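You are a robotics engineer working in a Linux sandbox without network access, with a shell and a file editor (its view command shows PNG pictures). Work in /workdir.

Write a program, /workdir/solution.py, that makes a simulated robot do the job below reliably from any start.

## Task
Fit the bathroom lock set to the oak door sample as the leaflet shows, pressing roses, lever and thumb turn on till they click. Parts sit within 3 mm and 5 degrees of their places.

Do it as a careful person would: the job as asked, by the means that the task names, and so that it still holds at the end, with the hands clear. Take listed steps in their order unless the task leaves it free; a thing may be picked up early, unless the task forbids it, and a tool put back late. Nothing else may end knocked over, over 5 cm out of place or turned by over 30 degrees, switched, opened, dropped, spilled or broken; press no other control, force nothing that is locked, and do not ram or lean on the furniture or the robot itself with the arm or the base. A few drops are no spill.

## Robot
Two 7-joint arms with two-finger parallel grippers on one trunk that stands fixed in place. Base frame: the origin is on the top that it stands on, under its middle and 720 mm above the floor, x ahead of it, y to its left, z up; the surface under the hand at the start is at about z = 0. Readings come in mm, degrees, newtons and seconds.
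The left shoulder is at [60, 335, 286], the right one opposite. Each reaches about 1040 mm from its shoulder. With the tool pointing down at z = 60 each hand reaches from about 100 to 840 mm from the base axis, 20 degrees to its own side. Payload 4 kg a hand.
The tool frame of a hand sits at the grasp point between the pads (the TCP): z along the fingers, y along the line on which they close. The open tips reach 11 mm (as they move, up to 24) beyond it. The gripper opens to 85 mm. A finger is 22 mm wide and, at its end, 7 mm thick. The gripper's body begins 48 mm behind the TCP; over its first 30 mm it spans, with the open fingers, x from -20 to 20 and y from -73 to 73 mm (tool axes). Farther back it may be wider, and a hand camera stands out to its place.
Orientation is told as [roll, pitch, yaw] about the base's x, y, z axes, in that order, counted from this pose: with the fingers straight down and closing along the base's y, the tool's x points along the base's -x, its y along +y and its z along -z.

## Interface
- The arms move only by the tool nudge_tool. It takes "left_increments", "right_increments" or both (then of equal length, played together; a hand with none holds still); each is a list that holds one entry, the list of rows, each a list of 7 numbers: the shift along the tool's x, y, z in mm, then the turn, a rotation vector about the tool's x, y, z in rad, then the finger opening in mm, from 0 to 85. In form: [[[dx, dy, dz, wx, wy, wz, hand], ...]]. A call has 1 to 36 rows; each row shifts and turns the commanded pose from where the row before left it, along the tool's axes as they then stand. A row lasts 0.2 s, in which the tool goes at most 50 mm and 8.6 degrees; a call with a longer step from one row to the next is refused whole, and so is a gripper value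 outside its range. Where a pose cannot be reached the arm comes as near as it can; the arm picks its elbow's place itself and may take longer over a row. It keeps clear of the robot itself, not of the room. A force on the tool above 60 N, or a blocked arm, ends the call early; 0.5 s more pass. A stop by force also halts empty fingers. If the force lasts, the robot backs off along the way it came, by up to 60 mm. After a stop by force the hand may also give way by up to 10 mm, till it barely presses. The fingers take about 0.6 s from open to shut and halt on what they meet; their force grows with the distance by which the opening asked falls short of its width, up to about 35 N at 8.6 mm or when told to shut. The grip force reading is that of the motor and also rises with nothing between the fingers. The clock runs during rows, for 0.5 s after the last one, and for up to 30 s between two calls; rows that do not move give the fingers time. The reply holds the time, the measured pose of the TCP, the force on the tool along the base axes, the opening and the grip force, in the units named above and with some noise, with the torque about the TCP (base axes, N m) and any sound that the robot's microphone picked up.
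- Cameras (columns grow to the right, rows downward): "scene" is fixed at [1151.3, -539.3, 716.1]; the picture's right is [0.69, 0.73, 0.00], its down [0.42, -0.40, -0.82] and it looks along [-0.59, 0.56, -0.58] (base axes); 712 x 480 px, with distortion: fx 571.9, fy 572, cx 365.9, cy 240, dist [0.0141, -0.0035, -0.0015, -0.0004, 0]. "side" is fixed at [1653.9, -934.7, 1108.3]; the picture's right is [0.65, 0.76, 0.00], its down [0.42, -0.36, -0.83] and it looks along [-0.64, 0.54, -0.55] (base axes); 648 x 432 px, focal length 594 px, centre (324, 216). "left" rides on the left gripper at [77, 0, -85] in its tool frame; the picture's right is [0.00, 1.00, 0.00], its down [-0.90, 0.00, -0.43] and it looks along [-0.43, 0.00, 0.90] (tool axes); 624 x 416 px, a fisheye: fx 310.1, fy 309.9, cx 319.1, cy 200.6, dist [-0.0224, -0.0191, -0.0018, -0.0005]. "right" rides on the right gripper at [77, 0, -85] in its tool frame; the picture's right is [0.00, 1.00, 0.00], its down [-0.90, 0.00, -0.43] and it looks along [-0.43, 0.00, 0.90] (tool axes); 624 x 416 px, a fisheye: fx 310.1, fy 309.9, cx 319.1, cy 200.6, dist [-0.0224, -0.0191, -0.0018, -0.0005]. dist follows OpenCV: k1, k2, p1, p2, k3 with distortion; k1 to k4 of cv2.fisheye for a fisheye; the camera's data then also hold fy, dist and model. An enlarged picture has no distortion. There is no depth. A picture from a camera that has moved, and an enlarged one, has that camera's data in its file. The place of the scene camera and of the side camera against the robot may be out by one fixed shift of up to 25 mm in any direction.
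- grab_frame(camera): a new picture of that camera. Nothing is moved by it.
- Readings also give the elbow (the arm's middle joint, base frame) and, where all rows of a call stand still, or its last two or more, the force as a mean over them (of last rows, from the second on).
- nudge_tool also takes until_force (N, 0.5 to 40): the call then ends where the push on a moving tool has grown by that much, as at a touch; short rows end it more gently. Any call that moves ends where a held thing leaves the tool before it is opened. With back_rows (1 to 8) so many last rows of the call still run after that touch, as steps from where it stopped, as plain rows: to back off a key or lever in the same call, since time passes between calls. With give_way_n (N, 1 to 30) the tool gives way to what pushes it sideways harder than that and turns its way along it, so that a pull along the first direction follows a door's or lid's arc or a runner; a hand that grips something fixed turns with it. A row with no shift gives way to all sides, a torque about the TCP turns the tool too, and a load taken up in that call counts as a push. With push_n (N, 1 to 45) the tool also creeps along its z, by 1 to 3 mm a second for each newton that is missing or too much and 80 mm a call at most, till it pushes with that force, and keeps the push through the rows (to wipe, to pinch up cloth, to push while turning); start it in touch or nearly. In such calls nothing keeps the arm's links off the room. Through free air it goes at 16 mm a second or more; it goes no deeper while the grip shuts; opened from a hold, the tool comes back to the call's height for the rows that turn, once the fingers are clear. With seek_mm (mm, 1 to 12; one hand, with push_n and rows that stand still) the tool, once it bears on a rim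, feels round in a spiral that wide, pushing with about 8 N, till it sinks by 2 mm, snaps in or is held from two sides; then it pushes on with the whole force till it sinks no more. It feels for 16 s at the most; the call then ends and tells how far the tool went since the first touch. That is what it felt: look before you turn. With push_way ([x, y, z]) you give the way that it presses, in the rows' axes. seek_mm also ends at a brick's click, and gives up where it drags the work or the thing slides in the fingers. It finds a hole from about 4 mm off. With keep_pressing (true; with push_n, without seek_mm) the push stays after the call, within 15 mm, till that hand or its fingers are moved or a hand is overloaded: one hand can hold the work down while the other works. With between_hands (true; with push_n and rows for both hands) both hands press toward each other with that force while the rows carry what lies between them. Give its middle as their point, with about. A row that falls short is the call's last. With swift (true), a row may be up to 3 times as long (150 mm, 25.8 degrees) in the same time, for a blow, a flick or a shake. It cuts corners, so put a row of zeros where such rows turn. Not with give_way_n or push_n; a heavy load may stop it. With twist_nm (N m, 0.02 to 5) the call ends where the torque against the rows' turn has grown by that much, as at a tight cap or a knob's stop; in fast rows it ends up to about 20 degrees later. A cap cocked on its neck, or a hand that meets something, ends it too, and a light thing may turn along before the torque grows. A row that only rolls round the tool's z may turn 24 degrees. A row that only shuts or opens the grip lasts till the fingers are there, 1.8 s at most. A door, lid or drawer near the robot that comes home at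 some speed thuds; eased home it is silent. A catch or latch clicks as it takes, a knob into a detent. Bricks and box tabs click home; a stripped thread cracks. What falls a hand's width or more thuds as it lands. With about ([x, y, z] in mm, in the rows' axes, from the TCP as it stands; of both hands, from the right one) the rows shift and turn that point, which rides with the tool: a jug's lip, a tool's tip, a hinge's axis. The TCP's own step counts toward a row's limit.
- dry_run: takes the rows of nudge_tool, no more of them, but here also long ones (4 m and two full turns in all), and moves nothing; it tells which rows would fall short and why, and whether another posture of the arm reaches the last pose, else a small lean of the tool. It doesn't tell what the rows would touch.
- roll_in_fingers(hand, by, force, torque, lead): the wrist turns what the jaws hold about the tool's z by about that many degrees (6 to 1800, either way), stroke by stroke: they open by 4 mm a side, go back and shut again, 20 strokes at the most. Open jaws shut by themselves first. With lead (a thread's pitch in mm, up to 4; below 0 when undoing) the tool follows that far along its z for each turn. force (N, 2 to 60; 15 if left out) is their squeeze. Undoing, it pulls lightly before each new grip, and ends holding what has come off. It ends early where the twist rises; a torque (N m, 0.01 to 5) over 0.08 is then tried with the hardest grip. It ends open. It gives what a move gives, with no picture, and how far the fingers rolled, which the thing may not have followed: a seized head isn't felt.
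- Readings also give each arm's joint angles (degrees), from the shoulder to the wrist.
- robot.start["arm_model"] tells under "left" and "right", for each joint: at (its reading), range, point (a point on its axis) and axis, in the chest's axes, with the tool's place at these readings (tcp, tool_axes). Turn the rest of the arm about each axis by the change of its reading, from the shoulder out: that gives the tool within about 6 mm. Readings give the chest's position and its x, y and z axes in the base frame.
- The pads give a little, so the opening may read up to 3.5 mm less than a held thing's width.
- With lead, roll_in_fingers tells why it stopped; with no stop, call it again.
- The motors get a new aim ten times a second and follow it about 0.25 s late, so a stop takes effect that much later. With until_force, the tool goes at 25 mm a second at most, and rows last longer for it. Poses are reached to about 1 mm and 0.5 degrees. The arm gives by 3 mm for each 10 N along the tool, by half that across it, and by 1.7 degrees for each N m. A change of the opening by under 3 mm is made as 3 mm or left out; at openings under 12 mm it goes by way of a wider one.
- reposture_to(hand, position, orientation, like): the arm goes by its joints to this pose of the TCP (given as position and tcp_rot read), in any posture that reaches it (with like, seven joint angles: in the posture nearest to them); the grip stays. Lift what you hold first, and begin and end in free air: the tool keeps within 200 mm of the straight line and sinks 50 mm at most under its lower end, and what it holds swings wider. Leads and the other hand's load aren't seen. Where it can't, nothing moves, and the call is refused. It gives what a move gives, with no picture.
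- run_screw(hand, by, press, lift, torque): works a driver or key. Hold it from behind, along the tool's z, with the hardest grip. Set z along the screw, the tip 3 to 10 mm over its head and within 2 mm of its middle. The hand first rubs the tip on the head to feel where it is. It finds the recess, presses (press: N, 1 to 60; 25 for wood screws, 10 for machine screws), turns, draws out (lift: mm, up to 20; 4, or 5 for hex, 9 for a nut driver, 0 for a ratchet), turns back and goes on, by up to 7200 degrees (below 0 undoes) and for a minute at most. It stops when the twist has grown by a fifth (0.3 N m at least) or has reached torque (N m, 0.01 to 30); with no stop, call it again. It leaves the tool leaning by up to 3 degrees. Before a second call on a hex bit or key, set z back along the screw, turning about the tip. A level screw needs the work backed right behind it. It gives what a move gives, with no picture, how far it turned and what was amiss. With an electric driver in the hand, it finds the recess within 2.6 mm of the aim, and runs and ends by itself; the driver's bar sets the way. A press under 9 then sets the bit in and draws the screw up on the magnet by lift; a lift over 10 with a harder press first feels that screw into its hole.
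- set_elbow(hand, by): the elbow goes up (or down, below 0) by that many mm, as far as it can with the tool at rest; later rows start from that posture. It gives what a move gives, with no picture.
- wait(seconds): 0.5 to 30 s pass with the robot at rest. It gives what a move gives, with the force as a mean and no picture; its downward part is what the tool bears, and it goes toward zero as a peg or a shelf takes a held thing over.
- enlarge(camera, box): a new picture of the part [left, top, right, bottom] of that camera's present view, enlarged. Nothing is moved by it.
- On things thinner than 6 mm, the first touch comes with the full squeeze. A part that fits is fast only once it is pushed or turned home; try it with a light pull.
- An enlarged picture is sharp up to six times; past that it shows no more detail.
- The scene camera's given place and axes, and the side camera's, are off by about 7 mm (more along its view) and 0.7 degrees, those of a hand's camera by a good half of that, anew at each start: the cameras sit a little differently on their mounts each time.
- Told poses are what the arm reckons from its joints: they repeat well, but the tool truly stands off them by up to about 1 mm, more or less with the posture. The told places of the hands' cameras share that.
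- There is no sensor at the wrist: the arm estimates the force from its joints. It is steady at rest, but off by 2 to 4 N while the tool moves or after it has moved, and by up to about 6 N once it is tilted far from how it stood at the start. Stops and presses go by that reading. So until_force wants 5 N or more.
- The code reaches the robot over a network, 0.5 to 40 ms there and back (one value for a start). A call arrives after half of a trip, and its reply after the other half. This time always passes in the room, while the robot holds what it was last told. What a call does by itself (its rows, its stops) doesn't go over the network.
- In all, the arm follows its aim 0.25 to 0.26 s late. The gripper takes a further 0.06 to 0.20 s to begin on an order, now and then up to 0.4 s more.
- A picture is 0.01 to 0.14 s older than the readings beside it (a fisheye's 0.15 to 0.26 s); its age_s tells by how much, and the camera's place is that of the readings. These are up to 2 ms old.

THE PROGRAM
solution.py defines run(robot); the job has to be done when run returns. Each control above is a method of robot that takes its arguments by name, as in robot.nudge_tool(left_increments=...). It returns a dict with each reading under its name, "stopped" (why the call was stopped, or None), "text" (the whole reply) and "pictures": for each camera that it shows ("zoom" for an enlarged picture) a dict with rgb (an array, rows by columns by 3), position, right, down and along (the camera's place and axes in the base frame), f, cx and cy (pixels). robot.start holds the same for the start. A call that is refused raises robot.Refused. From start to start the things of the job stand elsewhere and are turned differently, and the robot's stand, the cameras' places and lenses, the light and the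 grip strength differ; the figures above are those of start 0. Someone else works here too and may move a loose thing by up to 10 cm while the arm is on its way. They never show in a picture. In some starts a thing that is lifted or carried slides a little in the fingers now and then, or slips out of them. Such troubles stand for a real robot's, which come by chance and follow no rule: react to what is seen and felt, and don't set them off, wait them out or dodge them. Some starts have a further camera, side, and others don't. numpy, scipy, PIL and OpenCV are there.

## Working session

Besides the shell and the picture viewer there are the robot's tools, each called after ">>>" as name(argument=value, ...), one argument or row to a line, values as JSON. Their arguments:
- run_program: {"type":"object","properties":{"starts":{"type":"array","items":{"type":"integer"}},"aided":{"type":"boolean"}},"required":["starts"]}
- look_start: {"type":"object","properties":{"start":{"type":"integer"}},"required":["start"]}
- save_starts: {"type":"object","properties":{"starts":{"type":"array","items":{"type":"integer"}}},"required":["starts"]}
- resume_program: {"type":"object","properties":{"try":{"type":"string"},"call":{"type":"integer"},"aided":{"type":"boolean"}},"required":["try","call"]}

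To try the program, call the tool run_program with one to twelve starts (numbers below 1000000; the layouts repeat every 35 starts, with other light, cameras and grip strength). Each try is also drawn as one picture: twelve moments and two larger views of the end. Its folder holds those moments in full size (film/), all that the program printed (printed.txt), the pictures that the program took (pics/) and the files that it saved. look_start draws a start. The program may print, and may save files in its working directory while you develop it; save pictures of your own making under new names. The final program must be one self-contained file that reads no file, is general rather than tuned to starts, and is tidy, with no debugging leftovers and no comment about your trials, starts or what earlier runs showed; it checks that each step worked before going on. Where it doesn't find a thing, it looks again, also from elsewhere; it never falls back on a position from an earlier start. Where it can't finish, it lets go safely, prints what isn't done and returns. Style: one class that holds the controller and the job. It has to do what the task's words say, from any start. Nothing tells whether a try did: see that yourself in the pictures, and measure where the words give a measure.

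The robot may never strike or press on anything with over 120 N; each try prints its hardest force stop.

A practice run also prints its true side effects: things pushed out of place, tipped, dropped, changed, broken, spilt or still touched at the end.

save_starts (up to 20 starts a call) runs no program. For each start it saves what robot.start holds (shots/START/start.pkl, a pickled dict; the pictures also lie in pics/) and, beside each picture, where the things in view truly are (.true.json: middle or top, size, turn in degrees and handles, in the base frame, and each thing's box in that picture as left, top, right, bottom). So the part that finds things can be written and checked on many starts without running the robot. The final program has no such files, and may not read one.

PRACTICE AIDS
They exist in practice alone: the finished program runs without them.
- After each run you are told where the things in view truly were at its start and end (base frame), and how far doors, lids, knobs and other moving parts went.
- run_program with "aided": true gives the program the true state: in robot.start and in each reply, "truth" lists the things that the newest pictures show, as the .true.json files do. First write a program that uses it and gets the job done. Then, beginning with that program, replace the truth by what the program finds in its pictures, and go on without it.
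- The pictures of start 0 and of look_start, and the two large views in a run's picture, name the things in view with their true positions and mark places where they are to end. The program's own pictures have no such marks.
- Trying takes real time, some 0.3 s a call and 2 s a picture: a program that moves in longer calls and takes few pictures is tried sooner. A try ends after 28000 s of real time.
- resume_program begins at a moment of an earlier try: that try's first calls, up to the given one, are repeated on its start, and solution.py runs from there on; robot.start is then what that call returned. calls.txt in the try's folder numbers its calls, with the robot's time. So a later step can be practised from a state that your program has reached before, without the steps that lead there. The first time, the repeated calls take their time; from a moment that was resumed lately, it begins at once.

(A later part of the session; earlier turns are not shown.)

View /workdir/runs/047_start93/film.png

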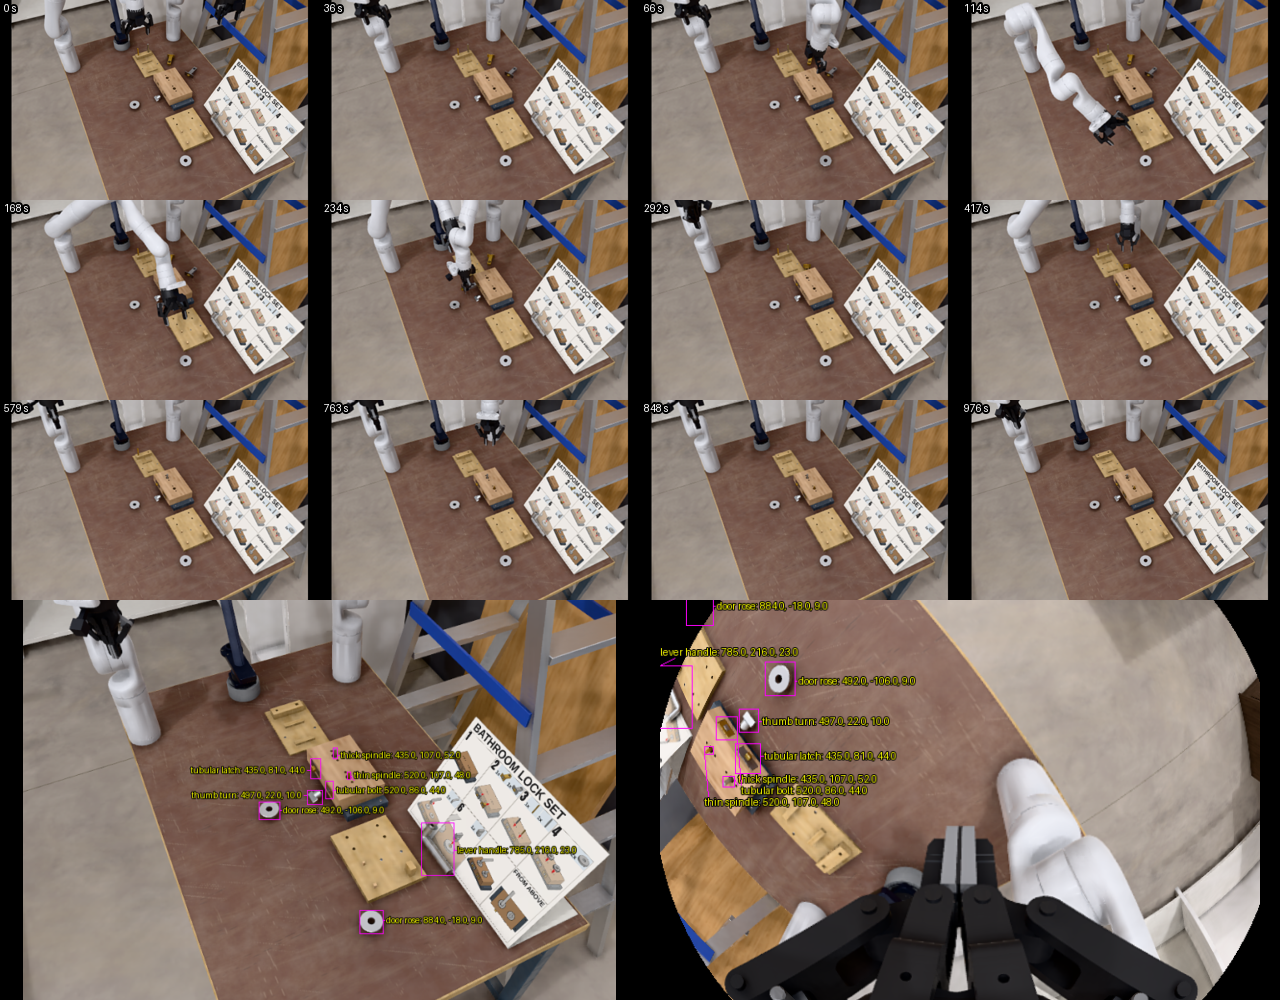

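```bash
cd /workdir; cat src/20_models.py; ls runs/047_start93/pics | wc -l; ls runs/047_start93/pics | head -20
```

```text
# ---------------------------------------------------------------- the things, measured in mm
# Door axes: origin on the table under the middle of the mortised edge, y into the door.

DOOR_TOP, MORTISE_Z, BACKSET = 66.0, 44.0, 57.0
LATCH_X, BOLT_X, LUG_X = -45.0, 40.0, 19.0
HALF_TURN = [np.eye(4), turn(Z, 180)]
FIRM = (20, 30, 40, 48)


def shape(solids, edges, **more):
    points = skin(solids, 3.0 if max(s.half.max() for s in solids) < 80 else 12.0)
    middle = (points[:, :3].min(0) + points[:, :3].max(0)) / 2
    arms = np.sqrt(points[:, :3].var(0).sum() - points[:, :3].var(0))
    return SimpleNamespace(solids=solids, edges=np.concatenate(edges), points=points[:, :3], normals=points[:, 3:],
                           middle=middle, arms=arms, radius=norm(points[:, :3] - middle, axis=1).max(), **more)


def door_shape():
    body = box((-100, 100), (0, 130), (22, DOOR_TOP))
    edges = [edges_of(body, 3)]
    for x, recess in ((LATCH_X, 29.3), (BOLT_X, 22.8)):
        edges += [circle(np.array([x + dx, BACKSET, DOOR_TOP]), Z, r, step=1)
                  for dx, r in ((0, 7.7), (LUG_X, 3.05), (-LUG_X, 3.05))]
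        edges.append(rectangle(np.array([x, 0, MORTISE_Z]), recess * X, 13.25 * Z, 3))
    return shape([body], edges)


def tube_shape(plate, tongue, tongue_fillet, ring, square, colour):
    """Latch or bolt: origin in the middle of the faceplate's front, y along the body."""
    solids = [box((-10, 10), (3, 73), (-8, 8)), box((-plate, plate), (0, 3), (-12.5, 12.5), 0.8),
              box((-8, 8), (-tongue, 1), (-5.5, 5.5), tongue_fillet)]
    edges = [edges_of(s, 1.2) for s in solids]
    for up in (1, -1):
        follower = np.array([0, BACKSET, 8.0 * up])
        edges += [circle(follower, up * Z, 8.15, step=0.8), circle(follower, up * Z, ring, step=1.2),
                  rectangle(follower, up * square * X, square * Y, 1.0)]
    return shape(solids, edges, colour=colour, lean=25, way=Y, depth=73, nose=73 * Y, symmetries=[np.eye(4)],
                 pushed=(24, (0, -11, -6), (10, 18)))


def spindle_shape(half, length, colour):
    """Origin in the middle of the lower end."""
    bar = box((-half, half), (-half, half), (0, length))
    symmetries = [flip @ turn(Z, a) for flip in (np.eye(4), shift(z=length) @ turn(X, 180)) for a in range(0, 360, 90)]
    coarse, fine = (edges_of(bar._replace(half=bar.half - (0.1, 0.1, 0.3)), step) for step in (0.9, 0.4))
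    edges = [coarse[np.abs(coarse[:, 5]) > 0.5], fine[np.abs(fine[:, 5]) < 0.5]]
    return shape([bar], edges, colour=colour, lean=180, way=-Z, depth=54, nose=0 * Z, symmetries=symmetries,
                 length=length, pushed=(0, (0, 0, length), (12,)))


def rose_shape():
    """Origin in the middle of the underside, the two lugs along x."""
    disc = rod((0, 0, 0), (0, 0, 8), 26)
    lugs = [rod((x, 0, -length), (x, 0, 0), r) for x in (-LUG_X, LUG_X) for length, r in ((7.5, 2.9), (9, 2))]
    lug_edges = [edge for x in (-LUG_X, LUG_X) for edge in (
        line((x, 0, -7.5), (x, 0, 0), 0 * Z, 0 * Z, 2.9, 0.4), circle(x * X, -Z, 2.9, step=0.7), circle(x * X - 9 * Z, -Z, 2, step=0.6))]
    faces = [circle(9 * Z, Z, 25, step=1.2), circle(9 * Z, Z, 8.45, step=0.8), circle(0 * Z, -Z, 8.45, step=0.8)]
    rose = shape([disc] + lugs, [edges_of(disc, 1.5)] + faces, colour='steel', lean=30, way=-Z, depth=28, nose=0 * Z,
                 symmetries=HALF_TURN, pushed=(28, (0, 0, 9), FIRM))
    solid = norm(rose.points[:, :2], axis=1) > 8.5
    rose.points, rose.normals = rose.points[solid], rose.normals[solid]
    rose.lugs = SimpleNamespace(solids=rose.solids, edges=np.concatenate(lug_edges), middle=0 * Z)
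    return rose


def socket_parts(square, hub_radius, hub_top):
    solids = [rod((0, 0, 1), (0, 0, 5), 8), rod((0, 0, 5), (0, 0, hub_top), hub_radius)]
    edges = [edges_of(s, 1.0) for s in solids]
    return solids, edges + [circle(0 * Z, -Z, 7.1, step=1.0), rectangle(0 * Z, square * Y, square * X, 0.5)]


def lever_shape():
    """Origin in the mouth of the socket, the grip along y."""
    solids, edges = socket_parts(4.35, 10.5, 27)
    bend = [(0, 10 - 10 * np.cos(a), 30.5 + 10 * np.sin(a)) for a in np.radians([0, 30, 60, 90])]
    spine = [(0, 0, 27)] + bend + [(0, 115.5, 40.5)]
    for a, b in zip(spine, spine[1:]):
        solids.append(rod(a, b, 9.5))
        edges.append(line(a, b, 0 * Z, 0 * Z, 9.5, 0.7))
    return shape(solids, edges + [circle(np.array(spine[-1]), Y, 9.5, True, 1.0)], colour='steel', lean=180,
                 way=-Z, depth=22, nose=0 * Z, symmetries=[np.eye(4)], pushed=(0, (0, -4.5, 49.6), FIRM))


def thumb_turn_shape():
    """Origin in the mouth of the socket, the wing along y."""
    solids, edges = socket_parts(3.4, 11.5, 18)
    wing = box((-4.5, 4.5), (-18, 18), (16, 33), 3)
    return shape(solids + [wing], edges + [edges_of(wing, 0.6)], colour='steel', lean=180,
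                 way=-Z, depth=14, nose=0 * Z, symmetries=HALF_TURN, pushed=(0, (0, 0, 33), FIRM))


def leaflet_shape():
    """The stand is a tent; its printed side faces -y."""
    foot, ridge, back = np.array([0, -96.0, 0]), np.array([0, 38.0, 265]), np.array([0, 96.0, 0])
    sheets = [Solid(frame((a + b) / 2, b - a, X), np.array([1, 210, norm(b - a) / 2]), 0.0, False)
              for a, b in ((foot, ridge), (back, ridge))]
    sheets += [box((-210, 210), (-96 + 0.5 * z, 125 - 0.3 * z), (0, z)) for z in (60, 120, 180)]
    return shape(sheets, [rectangle((foot + ridge) / 2 + 1.2 * Z, 210 * X, (ridge - foot) / 2, 4)])


DOOR, LEAFLET, ROSE = door_shape(), leaflet_shape(), rose_shape()
BOARDS = [box((-355, -155), (-30, 95), (0, 6)), box((155, 355), (-50, 105), (0, 14))]
PLINTH = box((-125, 125), (10, 130), (0, 22))
RACKS = BOARDS + [box((-340, -310), (-15, 81), (6, 26)), box((-274, -260), (0, 60), (6, 14)),
                  box((-194, -180), (0, 60), (6, 14)), box((318, 342), (66, 82), (14, 45)),
                  box((262, 268), (-18, -12), (14, 26)), box((326, 334), (-24, -16), (14, 26))]
FIXTURES = DOOR.solids + [PLINTH] + RACKS
STATION = shape(DOOR.solids + BOARDS + [PLINTH], [DOOR.edges] + [edges_of(s, 6) for s in BOARDS + [PLINTH]])
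LADDER = [box((-300, 300), (376, 824), (-700, 200)), box((-258, 258), (376, 392), (180, 324))] + [
    Solid(frame((281 * k, 600, 175), (-0.28 * k, 0, 1), Y), np.array([depth, width, 930]), 0.0, False)
    for k in (1, -1) for depth, width in ((29, 222), (44, 195))]
WORKTOP = box((-600, 600), (-430, 370), (-50, 50))
TABLE = box((-2000, 2000), (-2000, 2000), (-100, 0))
APRON = box((-60, 55), (-70, 0), (0, 50))
LEAFLET_ZONE = box((40, 600), (105, 380), (0, 270))
SHAPES = {'latch': tube_shape(28.5, 11, 2.5, 6.2, 4.5, 'steel'), 'bolt': tube_shape(22, 2, 0.6, 4.8, 3.5, 'brass'),
          'thick spindle': spindle_shape(4, 80, 'steel'), 'thin spindle': spindle_shape(3, 72, 'brass'),
          'rose': ROSE, 'lever': lever_shape(), 'thumb turn': thumb_turn_shape()}
SPINDLE_RACK = {'thick spindle': shift(-325, 65, 6), 'thin spindle': shift(-325, 0, 6)}
SEATS = {'latch': shift(LATCH_X, 0, MORTISE_Z), 'bolt': shift(BOLT_X, 0, MORTISE_Z),
         'thick spindle': shift(LATCH_X, BACKSET, 12), 'thin spindle': shift(BOLT_X, BACKSET, 12),
         'first rose': shift(LATCH_X, BACKSET, DOOR_TOP), 'second rose': shift(BOLT_X, BACKSET, DOOR_TOP),
         'lever': shift(LATCH_X, BACKSET, 70), 'thumb turn': shift(BOLT_X, BACKSET, 70)}
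TUBES = ('latch', 'bolt')
THROUGH = {'thick spindle': 'latch', 'thin spindle': 'bolt'}
CLICKING = {'first rose': 'thick spindle', 'second rose': 'thin spindle', 'lever': 'thick spindle', 'thumb turn': 'thin spindle'}


def shape_of(name):
    return SHAPES['rose' if name.endswith('rose') else name]


# The robot: its mast and arm columns in the base frame, a hand in the tool frame.

DOWN = np.diag([-1.0, 1.0, -1.0, 1.0])
MAST = [rod((0, 0, 0), (0, 0, 50), 47), box((-100, 68), (-30, 30), (45, 128)), rod((5, 0, 100), (-200, 0, 900), 20)]
SPINE_RADII = np.array([48.0] * 7 + [39.0] * 4)
OPEN = 85.0


def tip_reach(gap):
    """How far the fingertips stand beyond the grasp point."""
    return np.sqrt(57.5 ** 2 - (gap / 2 - 5.7) ** 2) - 33.1


@lru_cache
def fingers(gap):
    tip, solids = tip_reach(gap), []
    for k in (1, -1):
        def span(a, b):
            return sorted((k * (gap / 2 + a), k * (gap / 2 + b)))
        solids += [box((-11, 11), span(0, 7.5), (tip - 38, tip)), box((-9, 9), span(7, 14), (tip - 40, tip - 6)),
                   box((-19, 19), span(2, 16), (tip - 52, tip - 37)),
                   rod((0, k * (gap / 2 + 21), tip - 47), (0, k * (53 + gap / 11), -62 - 0.3 * gap), 12)]
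        solids += [rod((x, k * (gap / 2 + 8), tip - 44), (x, k * 13, -77), 7) for x in (-12, 12)]
    return solids


PALM = [box((-20, 20), (-42, 42), (-98, -62)), rod((0, 0, -95), (0, 0, -200), 39), box((62, 92), (-13, 13), (-110, -79)),
        box((35, 65), (-8, 8), (-118, -96)), box((-53, -26), (-18, 18), (-118, -78)), box((30, 74), (-46, 46), (-162, -126))]


@lru_cache
def hand_balls(gap):
    return balls(fingers(gap) + PALM, 27)


@lru_cache
def hand_skin(gap):
    """Points on a hand: fine on the fingers' ends, coarser farther back."""
    fine, coarse = skin(fingers(gap), 4)[:, :3], skin(fingers(gap) + PALM, 13)[:, :3]
    return np.concatenate([fine[fine[:, 2] > tip_reach(gap) - 26], coarse[coarse[:, 2] <= tip_reach(gap) - 26]])
232
000_left.json
000_left.png
000_right.json
000_right.png
000_scene.json
000_scene.png
000_side.json
000_side.png
003_zoom.json
003_zoom.png
010_zoom.json
010_zoom.png
014_zoom.json
014_zoom.png
018_zoom.json
018_zoom.png
023_zoom.json
023_zoom.png
028_zoom.json
028_zoom.png
```

```bash
cd /workdir && cat src/40_parts.py
```

```text
# ---------------------------------------------------------------- finding the loose parts

SURE, LUG_DARKNESS = 0.47, 0.25


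def worktop_grid():
    return ground(*((c - h, c + h) for c, h in zip(WORKTOP.frame[:2, 3], WORKTOP.half)), 0, 3)


def floor_at(door, points):
    """The height of what a part lies on there, the low boards aside."""
    return DOOR_TOP * (distance(DOOR.solids, moved(inv(door), points) * (1, 1, 0) + 40 * Z) < 0)


def read_metal(view, door, furniture):
    """Adds maps to the view: for steel and for brass, the evidence for and against it in each pixel.
    Pixels whose background is not plain table or board count neither way."""
    size = view.rgb.shape[1::-1]
    coarse = (size[0] // 5, size[1] // 5)
    uv = (np.dstack(np.meshgrid(*map(np.arange, coarse))) + 0.5) * size / coarse - 0.5
    eye, sights = view.camera[:3, 3], rays(view, uv.reshape(-1, 2)) @ view.camera[:3, :3].T
    spots, above = (eye + sights * (eye[2] - z) / np.maximum(-sights[:, 2:], 1e-3) for z in (6, DOOR_TOP + 9))
    on_door = floor_at(door, above) > 0
    spots[on_door] = above[on_door]
    local = moved(inv(door), spots)
    known = (distance([WORKTOP], local) < -10) | on_door
    large = [s for s in furniture if s.half.min() > 10.5 or s.half.max() > 150] + view.screens
    known[known] = ~hidden(large, spots[known], eye, -8)
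    to_board = distance(BOARDS, local - 3 * Z)
    near_board = (to_board < 16) | on_door | hidden(RACKS, local, moved(inv(door), eye))
    _, red, yellow = np.moveaxis(log_colours(view), 2, 0)

    def usual(image, where, otherwise):
        values = cv2.resize(image, coarse, interpolation=cv2.INTER_AREA).ravel()[known & where]
        return np.median(values) if len(values) > 60 else otherwise

    def spread_out(values, operation):
        return cv2.resize(operation(np.float32(values).reshape(coarse[::-1]), np.ones((3, 3))), size)

    warmth = min(usual(red + yellow, ~near_board, 0.38), usual(red + yellow, to_board < -2, 0.38))
    table = usual(yellow, ~near_board, 0.15)
    board = usual(yellow, to_board < -2, table + 0.3)
    lit = ramp(view.rgb.max(2), 40, 70)
    steel = ramp(warmth - red - yellow, 0.08, 0.21) * lit
    brass = ramp(yellow - spread_out(np.where(near_board, board, table), cv2.dilate), 0.13, 0.3) * lit
    weight = spread_out(known, cv2.erode)[..., None]
    view.metal = {name: np.uint8(255 * np.dstack([m, 1 - m]) * weight) for name, m in (('steel', steel), ('brass', brass))}
    return view


def edge_distances(view):
    """For eight directions, each pixel's distance (in quarters) from a faint and from a clear edge that runs that way."""
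    if 'edges' not in view.blurs:
        image = smoothed(view, 0.5)
        dx, dy = (cv2.Sobel(image, -1, *d) / (0.5 + image[..., :1] / 240) for d in ((1, 0), (0, 1)))
        strongest = (dx ** 2 + dy ** 2).argmax(2)[..., None]
        dx, dy = (np.take_along_axis(d, strongest, 2)[..., 0] for d in (dx, dy))
        heading = np.arctan2(dx, -dy) * 8 / np.pi
        found = [cv2.Canny(np.int16(dx), np.int16(dy), 0.7 * level, level, L2gradient=True) > 0 for level in (22, 70)]
        view.blurs['edges'] = np.array([np.dstack([
            cv2.convertScaleAbs(np.minimum(cv2.distanceTransform(np.uint8(~(edges & along)), cv2.DIST_L2, 3), 64), alpha=4)
            for edges in found]) for along in (np.abs((heading - k + 4) % 8 - 4) < 1.1 for k in range(8))])
    return view.blurs['edges']


def metal_spots(views, door, colour):
    """Patches of the worktop where the views agree on seeing that metal, the clearest first."""
    grid = moved(door, worktop_grid())
    grid[..., 2] = floor_at(door, grid)
    best = np.zeros(grid.shape[:2], np.float32)
    for height in (12, 20, 30):
        seen = np.zeros(grid.shape[:2] + (2,), np.float32)
        for view in views:
            uv = project(view, grid + height * Z)
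            seen += sample(view.metal[colour], uv) / 255 * within(view, uv)[..., None]
        best = np.maximum(best, cv2.GaussianBlur(seen[..., 0] / (seen.sum(2) + 0.3), (0, 0), 1.5))
    count, labels = cv2.connectedComponents(np.uint8(best > 0.3))
    blobs = sorted((labels == k for k in range(1, count)), key=lambda blob: -best[blob].sum())
    return [grid[blob] for blob in blobs if blob.sum() >= 8]


def unseen(spots, views):
    """Those of the spots that no view shows against a plain background."""
    for view in views:
        uv = project(view, spots)
        spots = spots[~within(view, uv) | (sample(view.metal['steel'], uv[None])[0].sum(1) < 128)] if len(spots) else spots
    return spots


def aspects(model):
    """What shows of the model from all round: edge points, their tangents, face points, their normals."""
    if not hasattr(model, 'aspects'):
        k = np.arange(200) + 0.5
        sights = np.c_[np.cos(2.4 * k), np.sin(2.4 * k), 0 * k] * np.sqrt(1 - (1 - k / 100) ** 2)[:, None] + (1 - k / 100)[:, None] * Z
        tables, areas = [], []
        for sight in sights:
            p, t, _ = visible_edges(model, model.middle + 300 * sight)
            flat = model.points @ frame(0 * Z, sight, X + 0.37 * Y)[:3, :3]
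            order = np.argsort(-flat[:, 2] - 2 * model.normals @ sight)
            shown = order[np.unique(np.floor(flat[order, :2] / 3.5) @ (1, 1000), return_index=True)[1]]
            edge, face = (np.linspace(0, n - 1, 90).astype(int) for n in (len(p), len(shown)))
            tables.append([p[edge], t[edge], model.points[shown[face]], model.normals[shown[face]]])
            areas.append(len(shown))
        model.aspects = sights, np.float32(tables), np.array(areas) / max(areas)
    return model.aspects


def agreement(model, views, poses, blur):
    """How well the model in each pose agrees with the views, in edges and in colour, give or take blur mm.
    Sides that lack the colour count little against it, since they mirror the table."""
    if len(poses) > 500:
        return np.concatenate([agreement(model, views, some, blur) for some in np.array_split(poses, len(poses) // 400 + 1)])
    sights, tables, areas = aspects(model)
    middles, total = moved_by_each(poses, model.middle), np.zeros(len(poses))
    for view in views:
        to_eye = view.camera[:3, 3] - middles
        aspect = ((to_eye[:, None] @ poses[:, :3, :3])[:, 0] @ sights.T).argmax(1)
        scale = view.f / norm(to_eye.mean(0))
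        to_camera = np.float32(inv(view.camera) @ poses)
        turned = (tables[aspect].reshape(len(poses), -1, 3) @ to_camera[:, :3, :3].swapaxes(1, 2)).reshape(len(poses), 4, -1, 3)
        edge, face = (turned[:, i] + to_camera[:, None, :3, 3] for i in (0, 2))
        uv, ahead, inner = (np.float32(view.centre) + np.float32(view.f) * p[..., :2] / p[..., 2:] for p in (edge, edge + turned[:, 1], face))
        heading = np.rint(np.arctan2(ahead[..., 1] - uv[..., 1], ahead[..., 0] - uv[..., 0]) * 8 / np.pi).astype(int) % 8
        column, row = (np.clip(uv[..., i] + 0.5, 0, view.rgb.shape[1 - i] - 1).astype(int) for i in (0, 1))
        misses = np.float32(edge_distances(view)[heading, row, column]) / (4 * max(blur * scale, 1.2))
        key = model.colour, round(blur * scale / 2 + 0.5)
        if key not in view.blurs:
            view.blurs[key] = cv2.GaussianBlur(view.metal[model.colour], (0, 0), key[1])
        seen = cv2.remap(view.blurs[key], inner, None, cv2.INTER_LINEAR) / np.float32(255)
        upward = np.clip(0.25 + turned[:, 3] @ np.float32(view.camera[2, :3]), 0.1, 1)
        total += (1 / (1 + misses ** 2)).mean((1, 2)) + 0.6 * areas[aspect] * (seen[..., 0] - upward * seen[..., 1]).mean(1)
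    lowest = (poses[:, 2, :3] @ model.points[::5].T).min(1) + poses[:, 2, 3]
    return total / len(views) - 0.01 * np.maximum(np.minimum(np.abs(lowest - 9), np.abs(lowest - 9 - DOOR_TOP)) - 10, 0)


def moved_by_each(poses, point):
    return poses[:, :3, :3] @ point + poses[:, :3, 3]


def likely_poses(model, views, spots, random, lean):
    """Poses over the spots that agree best with the views, climbed to from random ones, unlike each other."""
    count = 4000
    upward = random.uniform(np.cos(np.radians(lean)), 1, count)
    angles = np.c_[random.uniform(0, 2 * np.pi, count), np.arccos(upward), random.uniform(0, 2 * np.pi, count)]
    turns = Rotation.from_euler('ZYZ', angles).as_matrix()
    middles = (spots[random.integers(len(spots), size=count)] + spots[random.integers(len(spots), size=count)]) / 2
    middles[:, 2] += random.uniform(0, 14, count) - ((model.points[::7] - model.middle) @ turns[:, 2].T).min(0)

    def as_poses():
        poses = np.tile(np.eye(4), (len(turns), 1, 1))
        poses[:, :3, :3], poses[:, :3, 3] = turns, middles - turns @ model.middle
        return poses

    best = np.argsort(-agreement(model, views, as_poses(), 6))
    for keep, blur, step in ((300, 5, 5), (200, 4, 4), (150, 3, 3), (120, 2.5, 2.5), (100, 2, 2), (80, 1.5, 1.5), (60, 1.2, 1), (40, 1, 0.7)):
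        turns, middles = np.repeat(turns[best[:keep]], 12, 0), np.repeat(middles[best[:keep]], 12, 0)
        noise = random.normal(0, step, (keep, 12, 6)) * (random.random((keep, 12, 6)) < 0.5)
        noise[:, 0] = 0
        noise = noise.reshape(-1, 6)
        turns = turns @ Rotation.from_rotvec(noise[:, 3:] / model.arms).as_matrix()
        middles = middles + noise[:, :3] * (1, 1, 0.6)
        toppled = turns[:, 2, 2] < np.cos(np.radians(min(lean + 10, 180)))
        scores = (agreement(model, views, as_poses(), blur) - toppled).reshape(keep, 12)
        best = (np.arange(keep) * 12 + scores.argmax(1))[np.argsort(-scores.max(1))]
    found = []
    for m in as_poses()[best]:
        if all(unlike(model, m, other) > 2.5 for other in found):
            found.append(m)
    return found


def unlike(model, a, b):
    """How far the model's surface in one pose stands out of the model in the other."""
    return float(np.percentile(distance(model.solids, moved(inv(a) @ b, model.points[::5])), 97))


def onto_lugs(views, rose):
    """The rose's pose turned so that its lugs lie on the darkest two spots of its underside, and how dark these are."""
    angles = np.radians(np.arange(0, 360, 2))
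    rings = np.array([np.c_[r * np.cos(angles), r * np.sin(angles), z + 0 * angles] for r in (18, 19, 20) for z in (-1, -2.5, -4)])
    facing = [view for view in views if moved(inv(rose), view.camera[:3, 3])[2] < -60]
    shades = [np.log(sample(view.rgb, project(view, moved(rose, rings))).max(2) + 8.0).mean(0) for view in facing]
    dark = np.mean([np.median(shade) - shade for shade in shades] or [0 * angles], 0)
    dark = np.mean([np.roll(dark, k) for k in range(-2, 3)], 0).reshape(2, -1)
    pairs = (dark.min(0) + dark.mean(0)) / 2
    return rose @ turn(Z, 2 * pairs.argmax()), pairs.max()


def true_side(views, rose):
    """A lying rose is upside down if its lugs show."""
    over = shift(z=9) @ turn(X, 180)
    upright = rose if rose[2, 2] > 0 else rose @ over
    flipped, dark = onto_lugs(views, upright @ over)
    return flipped if dark > LUG_DARKNESS else upright


def settle(model, views, guess, furniture=(), reaches=(4, 2, 1, 0.7)):
    """Fits the edges near the guess; gives how well the model then agrees with the views, and its pose."""
    m, match = fit_pose(model, views, guess, (5, 5, 5, 10, 10, 10), reaches, furniture)
    if model.way is Y and m[2, 2] < 0:
        m = m @ turn(Y, 180)
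    if model is ROSE:
        m, match = fit_pose(model, views, true_side(views, m), (2, 2, 2, 3, 3, 0.1), reaches[1:], furniture)
    in_view = min(1, len(support(model, views, m, furniture)) / (0.25 * len(model.edges)))
    return (match * in_view + agreement(model, views, m[None], 0.8)[0]) / 2, m


def bedded(model, m, supports):
    """The pose raised or lowered a little, so that the part rests on what is under it."""
    gap = distance(supports, moved(m, model.points[model.normals @ m[2, :3] < -0.5])).min()
    return shift(z=-gap) @ m if abs(gap) < 3.5 else m


def search(model, views, spots, random, furniture, lean=None, tries=6):
    guesses = likely_poses(model, views, spots, random, lean or model.lean)
    return max((settle(model, views, m, furniture) for m in guesses[:tries]), key=rating)


def standing(model, views, door, others, furniture):
    """The best score and pose for a spindle on end, in a hole or not. It then mirrors the table, so its outline has to tell."""
    feet = worktop_grid().reshape(-1, 3)
    for solid in sorted(FIXTURES, key=lambda s: s.frame[2, 3] + s.half[2]):
        feet[distance([solid], feet * (1, 1, 0) + solid.frame[2, 3] * Z) < 0, 2] = solid.frame[2, 3] + solid.half[2]
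    for hole in (*SPINDLE_RACK.values(), *(SEATS[name] for name in SPINDLE_RACK)):
        feet[norm(feet[:, :2] - hole[:2, 3], axis=1) < 7, 2] = hole[2, 3]
    poses = np.tile(door, (len(feet), 1, 1))
    poses[:, :3, 3] = moved(door, feet)
    poses = poses[distance(others, carried(poses, [15 * Z, 60 * Z])).min(1) > 12]
    total, count = np.zeros((2, len(poses)))
    for view in views:
        uv = project(view, carried(poses, [20 * Z, model.length * Z]))
        seen = within(view, uv).all(1)
        column, row = uv[seen].astype(int).T
        seen[seen] = (view.metal[model.colour][row, column].sum(2) > 128).all(0)
        if seen.any():
            total[seen] += agreement(model, [view], poses[seen], 2)
            count += seen
    scores, found = total / (count + 0.3), []
    for _ in range(8):
        guess = poses[scores.argmax()]
        scores[norm((poses - guess)[:, :2, 3], axis=1) < 12] = 0
        facing = clearest(views, moved(guess, 30 * Z), door) or views
        for angle in (0, 30, 60):
            m, match = fit_pose(model, views, guess @ turn(Z, angle), (3, 3, 1, 0.7, 0.7, 12), (4, 2, 1, 0.7), furniture)
            found.append(((match + agreement(model, facing, m[None], 0.8)[0]) / 2, m))
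    return max(found, key=rating)


def clearest(views, point, door, count=3):
    """The views that show the surroundings of the point best."""
    ring, worth, body = point + 25 * np.array([X, -X, Y, -Y, 0 * Z]), [], placed(door, DOOR.solids)
    ring = np.r_[ring[distance(body, ring) > 8], [point]]
    for view in views:
        uv, eye = project(view, ring), view.camera[:3, 3]
        seen = sample(view.metal['steel'], uv[None])[0].sum(1) / 255 * within(view, uv, 20) * ~hidden(body, ring, eye)
        worth.append(seen.mean() ** 2 * min(1.3, view.f / norm(point - eye)))
    return [views[k] for k in np.argsort(worth)[::-1][:count] if worth[k] > max(0.12, 0.35 * max(worth))]


def solids_of(parts):
    return [s for name, m in parts.items() for s in placed(m, shape_of(name).solids)]


def unclaimed(patch, parts):
    return patch[np.min([distance(solids_of(parts), patch + z * Z) for z in (10, 25, 45)], 0) > 10]


def twin_of(name, m, parts):
    """Whether that pose is just another part of the same shape over again."""
    return any(n != name and shape_of(n) is shape_of(name) and apart(m, other)[0] < 20 for n, other in parts.items())


def identify(names, known, views, door, furniture, random, tumbled):
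    """Poses for the named parts. Distinctive shapes go first; each takes the patches that it explains."""
    patches = {colour: metal_spots(views, door, colour) for colour in ('steel', 'brass')}
    found, tried = dict(known), {}
    for name in sorted(names, key=lambda n: (n in SPINDLE_RACK, n == 'thumb turn', n == 'lever', n == 'latch')):
        model, best = shape_of(name), (SURE, None)
        for k, patch in enumerate(patches[model.colour]):
            patch = unclaimed(patch, found)
            seen_by = clearest(views, patch.mean(0) + 15 * Z, door) if len(patch) > len(model.points) / 18 else None
            if not seen_by:
                continue
            key = id(model), k, len(patch)
            if key not in tried:
                leans = {model.lean, 180 if tumbled else model.lean}
                score, m = max((search(model, seen_by, patch, random, furniture, lean, 4) for lean in leans), key=rating)
                covered = np.min([distance(placed(m, model.solids), patch + z * Z) for z in (10, 25)], 0) < 12
                tried[key] = score - 0.15 * (1 - covered.mean()), m
            points = moved(tried[key][1], model.points)
            overlap = max((distance(solids_of(found), points) < 1).mean(), (distance(furniture, points) < -1.5).mean())
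            if overlap < 0.25 and not twin_of(name, tried[key][1], found):
                best = max(best, tried[key], key=rating)
        if best[1] is not None:
            found[name] = best[1]
    return found
```

```bash
cd /workdir && ./build.sh dev/debug.py && cat dev/dv.py && cat src/45_grasps.py
```

```text
import json,glob,sys,time,pickle,os
sys.path.insert(0,'/workdir')
exec(compile(''.join(open(_f).read() for _f in sorted(glob.glob('/workdir/src/*.py'))),'/workdir/dev/all.py','exec'));open('/workdir/dev/all.py','w').write(''.join(open(_f).read() for _f in sorted(glob.glob('/workdir/src/*.py'))))
from mont import mont
np.set_printoptions(suppress=True,precision=2,linewidth=200)
def load(f,fix=np.eye(4)):
    c=json.load(open(f.replace('.png','.json')));c['rgb']=cv2.imread(f)[...,::-1].copy()
    v=as_view(c,told_camera(c)@fix);v.name=f;return v
def draw(v,items,scale=1,crop=False):
    im=cv2.resize(v.rgb[...,::-1].copy(),None,fx=scale,fy=scale,interpolation=cv2.INTER_CUBIC)
    for model,M,*col in items:
        tc=inv(v.camera)@M
        p,t,_=visible_edges(model,inv(tc)[:3,3],placed(inv(M),v.screens))
        for u in pixels(v,moved(tc,p)):
            if np.abs(u).max()<3000: cv2.circle(im,tuple((((u+.5)*scale-.5)*16).astype(int)),14,col[0] if col else (0,255,0),-1,cv2.LINE_AA,4)
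    return im
def mk(solids,edges,**k):
    return SimpleNamespace(solids=solids,edges=np.concatenate(edges),middle=np.zeros(3),**k)
def dimfit(make,d0,views,place,spread,reaches=(3,1.5,1,.8,.6),dsig=1.5):
    "make(dims)->model; alternates edge search with a joint solve for dims and x"
    names=list(d0);d=np.array([d0[n] for n in names],float);x=np.zeros(len(spread));nx=len(x);nd=len(d)
    sl=np.zeros(2*len(views))
    for reach in reaches:
      for rep in range(2):
        model=make(SimpleNamespace(**dict(zip(names,d))))
        P=lambda x,sl,k: shift(*sl[2*k:2*k+2])@place(x,views[k])
        prior=np.r_[spread,[dsig]*nd,[v.slack for v in views for _ in 'xy']]**-2.0
        N=np.diag(prior);g=prior*np.r_[x,d-np.array(list(d0.values())),sl];sc=[]
        alts=[]
        for j in range(nd):
            dd=d.copy();dd[j]+=1e-4;alts.append(make(SimpleNamespace(**dict(zip(names,dd)))).edges)
        for k,v in enumerate(views):
            m=P(x,sl,k);e=find_edges(model,v,m,reach)
            if e is None: continue
            rows=(e.planes[:,:,None]*np.c_[e.points,np.ones(len(e.points))][:,None]).reshape(-1,12)
            misses=(rows@m[:3].ravel())[:,None]+e.offsets;soft=max(reach*(.5,.3)[rep],.9*e.pixel)
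            votes=e.strength/(1+(misses/soft)**2)**2;b=votes.argmax(1);i=np.arange(len(b));miss,vote=misses[i,b],votes[i,b]
            J=np.zeros((len(b),len(prior)))
            for j in range(nx): J[:,j]=rows@(P(x+1e-3*np.eye(nx)[j],sl,k)-m)[:3].ravel()/1e-3
            E=model.edges[e.index];side=(e.points-E[:,:3])/np.maximum(E[:,12:],1e-9)
            for j in range(nd):
                if len(alts[j])!=len(model.edges): continue
                D=(alts[j][e.index]-E)/1e-4;J[:,nx+j]=(e.planes*((D[:,:3]+side*D[:,12:])@m[:3,:3].T)).sum(1)
            J[:,nx+nd+2*k:nx+nd+2*k+2]=e.planes[:,:2]
            W=J.T*vote/(1.5*soft)**2;N+=W@J;g+=W@miss;sc.append(vote.mean())
        s=np.linalg.solve(N,g);x-=s[:nx];d-=s[nx:nx+nd];sl-=s[nx+nd:]
    sd=np.sqrt(np.diag(inv(N)))
    print('x',x,'match',np.round(sc,2),'slack',sl)
    print('  '.join('%s=%.2f(%.2f)'%(n,a,b) for n,a,b in zip(names,d,sd[nx:])))
    return x,make(SimpleNamespace(**dict(zip(names,d)))),[P(x,sl,k) for k in range(len(views))]
def truth(st):
    th={}
    for s in (st%35,st%35+35):
        for f in glob.glob(f'/workdir/shots/{s}/pics/*.true.json'):
            for t in json.load(open(f))['things']: th[(t['name'],tuple(t['centre']))]=t
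    return [th[k] for k in sorted(th)]
def true_door(st):
    t=[t for t in truth(st) if t['name']=='thin spindle'][0]
    return shift(*t['centre'][:2])@turn(Z,t['yaw'])@shift(325,0)
def unslim(d):
    v=SimpleNamespace(**d);v.rgb=cv2.imdecode(d['rgb'],1);v.blurs={};v.screens=[Solid(*s) for s in d['screens']];return v
DATA={int(f.split('start')[1].split('/')[0]):f for f in sorted(glob.glob('/workdir/runs/0[12][90]_start*/data.pkl'))}
def data(st):
    D=pickle.load(open(DATA[st],'rb'))
    for k in ('cal','survey'): D[k]=[unslim(v) for v in D[k]]
    D['scene']=unslim(D['scene']);D['close']=[(t,p,[unslim(v) for v in vs]) for t,p,vs in D['close']]
    return SimpleNamespace(**D)
bgr=lambda v:v.rgb[...,::-1].copy()
KIND={'tubular latch':'latch','tubular bolt':'bolt','door rose':'rose','lever handle':'lever','thumb turn':'thumb turn','thick spindle':'thick spindle','thin spindle':'thin spindle'}
def furn(D): return placed(D.door,FIXTURES+LADDER)+placed(D.leaflet,LEAFLET.solids)+MAST+[BEHIND]
def err(t,m):
    sh=SHAPES[KIND[t['name']]];e=moved(m,sh.middle)-t['centre'];tilt=np.degrees(np.arccos(np.clip(m[2,2],-1,1)))
    return e,tilt-t['tilt'],(heading_of(m)-t['yaw']+90)%180-90
def crop(v,items,p,r=75,size=200):
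    c=project(v,np.array(p,float));h=r*v.f/norm(p-v.camera[:3,3]);k=size/(2*h)
    w=SimpleNamespace(**vars(v));w.rgb=cv2.warpAffine(v.rgb,np.array([[k,0,size/2-k*c[0]],[0,k,size/2-k*c[1]]]),(size,size),flags=cv2.INTER_CUBIC);w.f=v.f*k;w.centre=(v.centre-c)*k+size/2
    return draw(w,items)
def rec(run,k):
    R=SimpleNamespace(**pickle.load(open(glob.glob(f'/workdir/runs/{run}')[0]+'/views/%03d.pkl'%k,'rb')));R.view=unslim(R.view);R.held={h:(l['name'],R.tools[h]@l['pose']) for h,l in R.loads.items() if l};return R
def grid(ims,cols,out='v/a.png',size=None):
    if size: ims=[cv2.resize(i,(size,int(size*i.shape[0]/i.shape[1])),interpolation=cv2.INTER_AREA) for i in ims]
    H,W=max(i.shape[0] for i in ims),max(i.shape[1] for i in ims);o=np.zeros((H*-(-len(ims)//cols),W*cols,3),np.uint8)
    for k,i in enumerate(ims): o[k//cols*H:k//cols*H+i.shape[0],k%cols*W:k%cols*W+i.shape[1]]=i
    cv2.imwrite('/workdir/'+out,o)
def label(im,t): return cv2.putText(im,str(t),(4,18),0,.55,(255,255,0),2)
def fitter(R):
    s=LockFitter.__new__(LockFitter);s.door,s.leaflet,s.parts,s.fitted=R.door,R.leaflet,dict(R.parts),list(R.fitted)
    s.loads={h:(SimpleNamespace(**l) if l else None) for h,l in R.loads.items()};s.tool=lambda h:R.tools[h];s.random=np.random.default_rng(0)
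    return s
def votes(v,model,m,screens=(),size=500,reach=.7):
    e=find_edges(model,v,inv(v.camera)@m,reach,screens);k=size/max(v.rgb.shape[:2]);im=cv2.resize(bgr(v),None,fx=k,fy=k,interpolation=cv2.INTER_AREA)
    if e is None: return im
    soft=np.maximum(.22*reach,e.blur);w=(e.strength/(1+(e.offsets/soft)**2)**2).max(1)
    for u,a in zip(project(v,moved(m,e.points)),w): cv2.circle(im,tuple((((u+.5)*k-.5)*16).astype(int)),16,(0,int(min(255,a*500)),int(max(0,255-a*500))),-1,cv2.LINE_AA,4)
    return label(im,'%.2f'%w.mean())


# ---------------------------------------------------------------- grasps (tool poses in a part's axes)

Grasp = namedtuple('Grasp', 'pose width cost fits point closing')


def around(axis, vector, step=15):
    return [moved(turn(axis, a), vector) for a in range(0, 180, step)]


def from_above(point, closing, width, depth, tilts, cost=0.0):
    """Grasps both ways round and tilted about the closing line, with the fingers' lowest corner depth below the point."""
    for way, tilt in product((1, -1), sorted({k * t for t in tilts for k in (1, -1)})):
        angle = np.radians(abs(tilt))
        beyond = (depth - 11 * np.sin(angle)) / np.cos(angle)
        m = frame(point, -Z, way * closing) @ turn(Y, tilt) @ shift(z=beyond - tip_reach(width))
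        yield Grasp(m, width, cost + abs(tilt) / 14, True, point, closing)


def pads_only(name, grasp):
    """Whether the hand keeps clear of the part, but for its pads."""
    gap = grasp.width + 4
    points = hand_skin(gap) + (tip_reach(grasp.width) - tip_reach(gap)) * Z
    return distance(shape_of(name).solids, moved(grasp.pose, points)).min() > 1.2


@lru_cache
def fitting_grasps(name):
    """The grasps in which a part can be put into its seat."""
    if name in TUBES:
        grasps = [g._replace(cost=g.cost + 1.5 * (g.pose[1, 0] > 0))
                  for y in (17, 20, 24) for g in from_above(y * Y, X, 20, 6.5, (0, 10, 20), (y - 17) / 5)]
    elif name in SPINDLE_RACK:
        width, _, length = 2 * shape_of(name).solids[0].half
        grasps = [g for closing in (X, Y) for g in from_above((length - 7) * Z, closing, int(width), 6.5, (0, 12, 24))]
    elif name == 'lever':
        grasps = from_above((0, 8, 40.5), X, 19, 12.5, (0, 10))
    elif name == 'thumb turn':
        grasps = from_above(26 * Z, X, 9, 6, (0, 10))
    else:
        grasps = [g for closing in around(Z, X) for g in from_above(4.5 * Z, closing, 52, 3.2, (0, 10, 19))]
    return [g for g in grasps if pads_only(name, g)]


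def pinch_lines(name):
    """Middle, direction and length of lines along which a part can be pinched, and how poor a hold that is."""
    if name in TUBES:
        plate = int(2 * shape_of(name).solids[1].half[0])
        lines = [(y * Y, way, width, abs(y - 35) / 30) for y in (20, 35, 50, 66) for way, width in ((X, 20), (Z, 16))]
        return lines + [(1.5 * Y, X, plate, 3)] + [(35.5 * Y, Y, 75, 2)] * (name == 'bolt')
    if name in SPINDLE_RACK:
        width, _, length = 2 * shape_of(name).solids[0].half
        return [(share * length * Z, way, int(width), 0) for share in (0.15, 0.35, 0.5, 0.65, 0.85) for way in (X, Y)]
    if name == 'lever':
        return ([((0, y, 40.5), way, 19, abs(y - 60) / 25) for y in range(18, 110, 15) for way in around(Y, X, 10)]
                + [(16 * Z, way, 21, 2.5) for way in around(Z, X, 10)])
    if name == 'thumb turn':
        return ([(23 * Z, Y, 36, 0), (26 * Z, X, 9, 1), (16.5 * Z, Z, 32, 2)]
                + [(z * Z, way, 23, 1) for z in (7, 11) for way in around(Z, X, 10)])
    return [(4 * Z, way, 52, 0) for way in around(Z, X)]


def rough_grasps(name, part, random, count):
    """Grasps that serve only to lift a part that lies in the given pose. A bar with flat sides
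    rocks into line with the pads, so they may close more level than it lies."""
    down = -part[2, :3]
    lines = [entry for entry in pinch_lines(name) if abs(entry[1] @ down) < 0.4]
    odds = np.array([np.exp(-5 * abs(closing @ down)) for _, closing, _, _ in lines])
    for k in random.choice(len(lines), count, p=odds / odds.sum()) if lines else ():
        point, closing, width, cost = lines[k]
        lean, depth, side = random.uniform(-55, 55), random.uniform(0.5, min(1 + width / 2, 8)), random.triangular(-8, 0, 8)
        pads = unit(closing - (name in SPINDLE_RACK) * (closing @ down) * down) * random.choice((1, -1))
        m = frame(point, down - (pads @ down) * pads, pads) @ turn(Y, lean) @ shift(side, 0, depth - tip_reach(width))
        yield Grasp(m, width, cost + abs(lean) / 25 + 5 / (depth + 1) + abs(side) / 8 - 0.6, False, point, closing)


def clamped(part, grasp):
    """The part's pose in the tool's axes once the pads have centred it and set its pinched faces square."""
    point, closing = moved(part, grasp.point), part[:3, :3] @ grasp.closing
    rock = np.degrees(np.cross(closing * np.sign(closing[1]), Y))
    return pose(point * (1, 0, 1)) @ twist(np.r_[0, 0, 0, rock]) @ pose(-point) @ part


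def hand_gap(tools, gap, solids):
    """For each tool pose, how far a hand with that finger gap keeps from the solids."""
    points = hand_skin(round(gap))
    coarse = 3.0 * (points[:, 2] < tip_reach(round(gap)) - 26)
    return np.concatenate([(clearance(solids, carried(some, points), 16) - coarse).min(1)
                           for some in np.array_split(tools, len(tools) // 100 + 1)])


def spread_for(width, play):
    return min(width + 2 * play, OPEN)


def approach_room(tool, width, obstacles, margin):
    """The widest opening with which the hand gets to the tool pose, and the room that it has; or None."""
    if hand_gap(tool[None], width, obstacles + [TABLE])[0] > margin:
        for play in (9, 6, 4, 2.5)[:3 if margin > 1 else 4]:
            way_in = np.array([tool @ shift(z=-back) for back in (0, 8, 20, 50)])
            if hand_gap(way_in, spread_for(width, play), obstacles + [TABLE]).min() > margin:
                return spread_for(width, play), hand_gap(way_in[1:], spread_for(width, play), obstacles).min()
    return None


def takeovers(name, grip, width):
    """The fitting grasps that a second hand can take while the first holds the part in that grip:
    each with its cost and with the symmetry that it goes by."""
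    giver = placed(grip, fingers(round(width)) + fingers(min(round(width) + 14, OPEN)) + PALM)
    found = []
    for symmetry, g in product(shape_of(name).symmetries, fitting_grasps(name)):
        tool = symmetry @ g.pose
        if tool[:3, 2] @ grip[:3, 2] > 0.75:
            continue
        room = hand_gap(tool[None], g.width, giver)[0]
        if room > 2:
            way_in = np.array([tool @ shift(z=-back) for back in (0, 12, 30)])
            way_out = np.array([grip @ shift(z=-back) for back in (12, 30)])
            room = min(room, hand_gap(way_in, spread_for(g.width, 6), giver).min(),
                       hand_gap(way_out, spread_for(width, 7), placed(tool, fingers(g.width) + PALM)).min())
        if room > 2:
            found.append((g.cost + 2 * ramp(room, 8, 2), symmetry, g))
    return sorted(found, key=rating)


def suits_fitting(name, grip, width):
    """Whether the part can be put in and pressed home from this grip."""
    off_axis = norm(moved(grip, tip_reach(width) * Z)[:2])
    return width == fitting_grasps(name)[0].width and grip[2, 2] < -0.85 and (name in TUBES or off_axis < 16)
```

>>> run_program(
  starts=[84,93],
)

```text
start 84: the program ran to its end; ended at 1057 s after 531 calls; force stops 0; side effects: none; picture: runs/048_start84/film.png
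truly, at the start (base frame, mm): tubular latch middle [385.0, -119.0, 11.0], turned -85.0 degrees; thick spindle middle [155.0, 115.0, 46.0], turned 0.0 degrees; tubular bolt middle [65.0, 139.0, 10.0], turned -28.0 degrees; thin spindle middle [155.0, 50.0, 42.0], turned 0.0 degrees; door rose middle [507.0, -26.0, 9.0], turned 46.0 degrees; door rose middle [474.0, 207.0, 9.0], turned 12.0 degrees; lever handle middle [754.0, 130.0, 24.0], turned 100.0 degrees; thumb turn middle [727.0, -36.0, 10.0], turned -132.0 degrees; lock set leaflet middle [748.0, 305.0, 133.0], turned -1.0 degrees; step ladder middle [480.0, 650.0, 175.0], turned 90.0 degrees
truly, at the end (base frame, mm): tubular latch middle [435.0, 81.0, 44.0], turned 0.0 degrees; thick spindle middle [435.0, 107.0, 52.0], turned -90.0 degrees; tubular bolt middle [520.0, 85.0, 44.0], turned 0.0 degrees; thin spindle middle [520.0, 107.0, 48.0], turned 90.0 degrees; door rose middle [435.0, 107.0, 66.0], turned -180.0 degrees; door rose middle [520.0, 107.0, 66.0], turned 1.0 degrees; lever handle middle [435.0, 159.0, 95.0], turned 0.0 degrees; thumb turn middle [520.0, 107.0, 87.0], turned 0.0 degrees
thick spindle: the thick spindle has slipped out of the fingers
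The lock set is fitted.

start 93: the program ran to its end; ended at 893 s after 474 calls; force stops 0; side effects: none; picture: runs/048_start93/film.png
truly, at the start (base frame, mm): tubular latch middle [405.0, 277.0, 11.0], turned 29.0 degrees; thick spindle middle [155.0, 115.0, 46.0], turned 0.0 degrees; tubular bolt middle [261.0, 209.0, 10.0], turned -126.0 degrees; thin spindle middle [155.0, 50.0, 42.0], turned 0.0 degrees; door rose middle [492.0, -106.0, 9.0], turned -136.0 degrees; door rose middle [884.0, -18.0, 9.0], turned 115.0 degrees; lever handle middle [785.0, 216.0, 23.0], turned 90.0 degrees; thumb turn middle [497.0, 22.0, 10.0], turned -88.0 degrees; step ladder middle [480.0, 650.0, 175.0], turned 90.0 degrees
truly, at the end (base frame, mm): tubular latch middle [435.0, 81.0, 44.0], turned 0.0 degrees; thick spindle middle [435.0, 107.0, 52.0], turned -90.0 degrees; tubular bolt middle [520.0, 86.0, 44.0], turned 0.0 degrees; thin spindle middle [520.0, 107.0, 48.0], turned 90.0 degrees; door rose middle [492.0, -106.0, 9.0], turned -136.0 degrees; door rose middle [884.0, -18.0, 9.0], turned 115.0 degrees; lever handle middle [785.0, 216.0, 23.0], turned 90.0 degrees; thumb turn middle [497.0, 22.0, 10.0], turned -88.0 degrees; step ladder middle [480.0, 650.0, 175.0], turned 90.0 degrees
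thin spindle: no hand can get behind the thin spindle
thin spindle: no hand can get behind the thin spindle
thin spindle: no hand can get behind the thin spindle
thin spindle: no hand can get behind the thin spindle
thin spindle: no hand can get behind the thin spindle
thin spindle: no hand can get behind the thin spindle
thin spindle: no hand can get behind the thin spindle
thin spindle: no hand can get behind the thin spindle
thin spindle: no hand can get behind the thin spindle
thin spindle: no hand can get behind the thin spindle
thin spindle: no hand can get behind the thin spindle
thin spindle: no hand can get behind the thin spindle
The thin spindle could not be fitted.
Not fitted: thin spindle, first rose, second rose, lever, thumb turn
```

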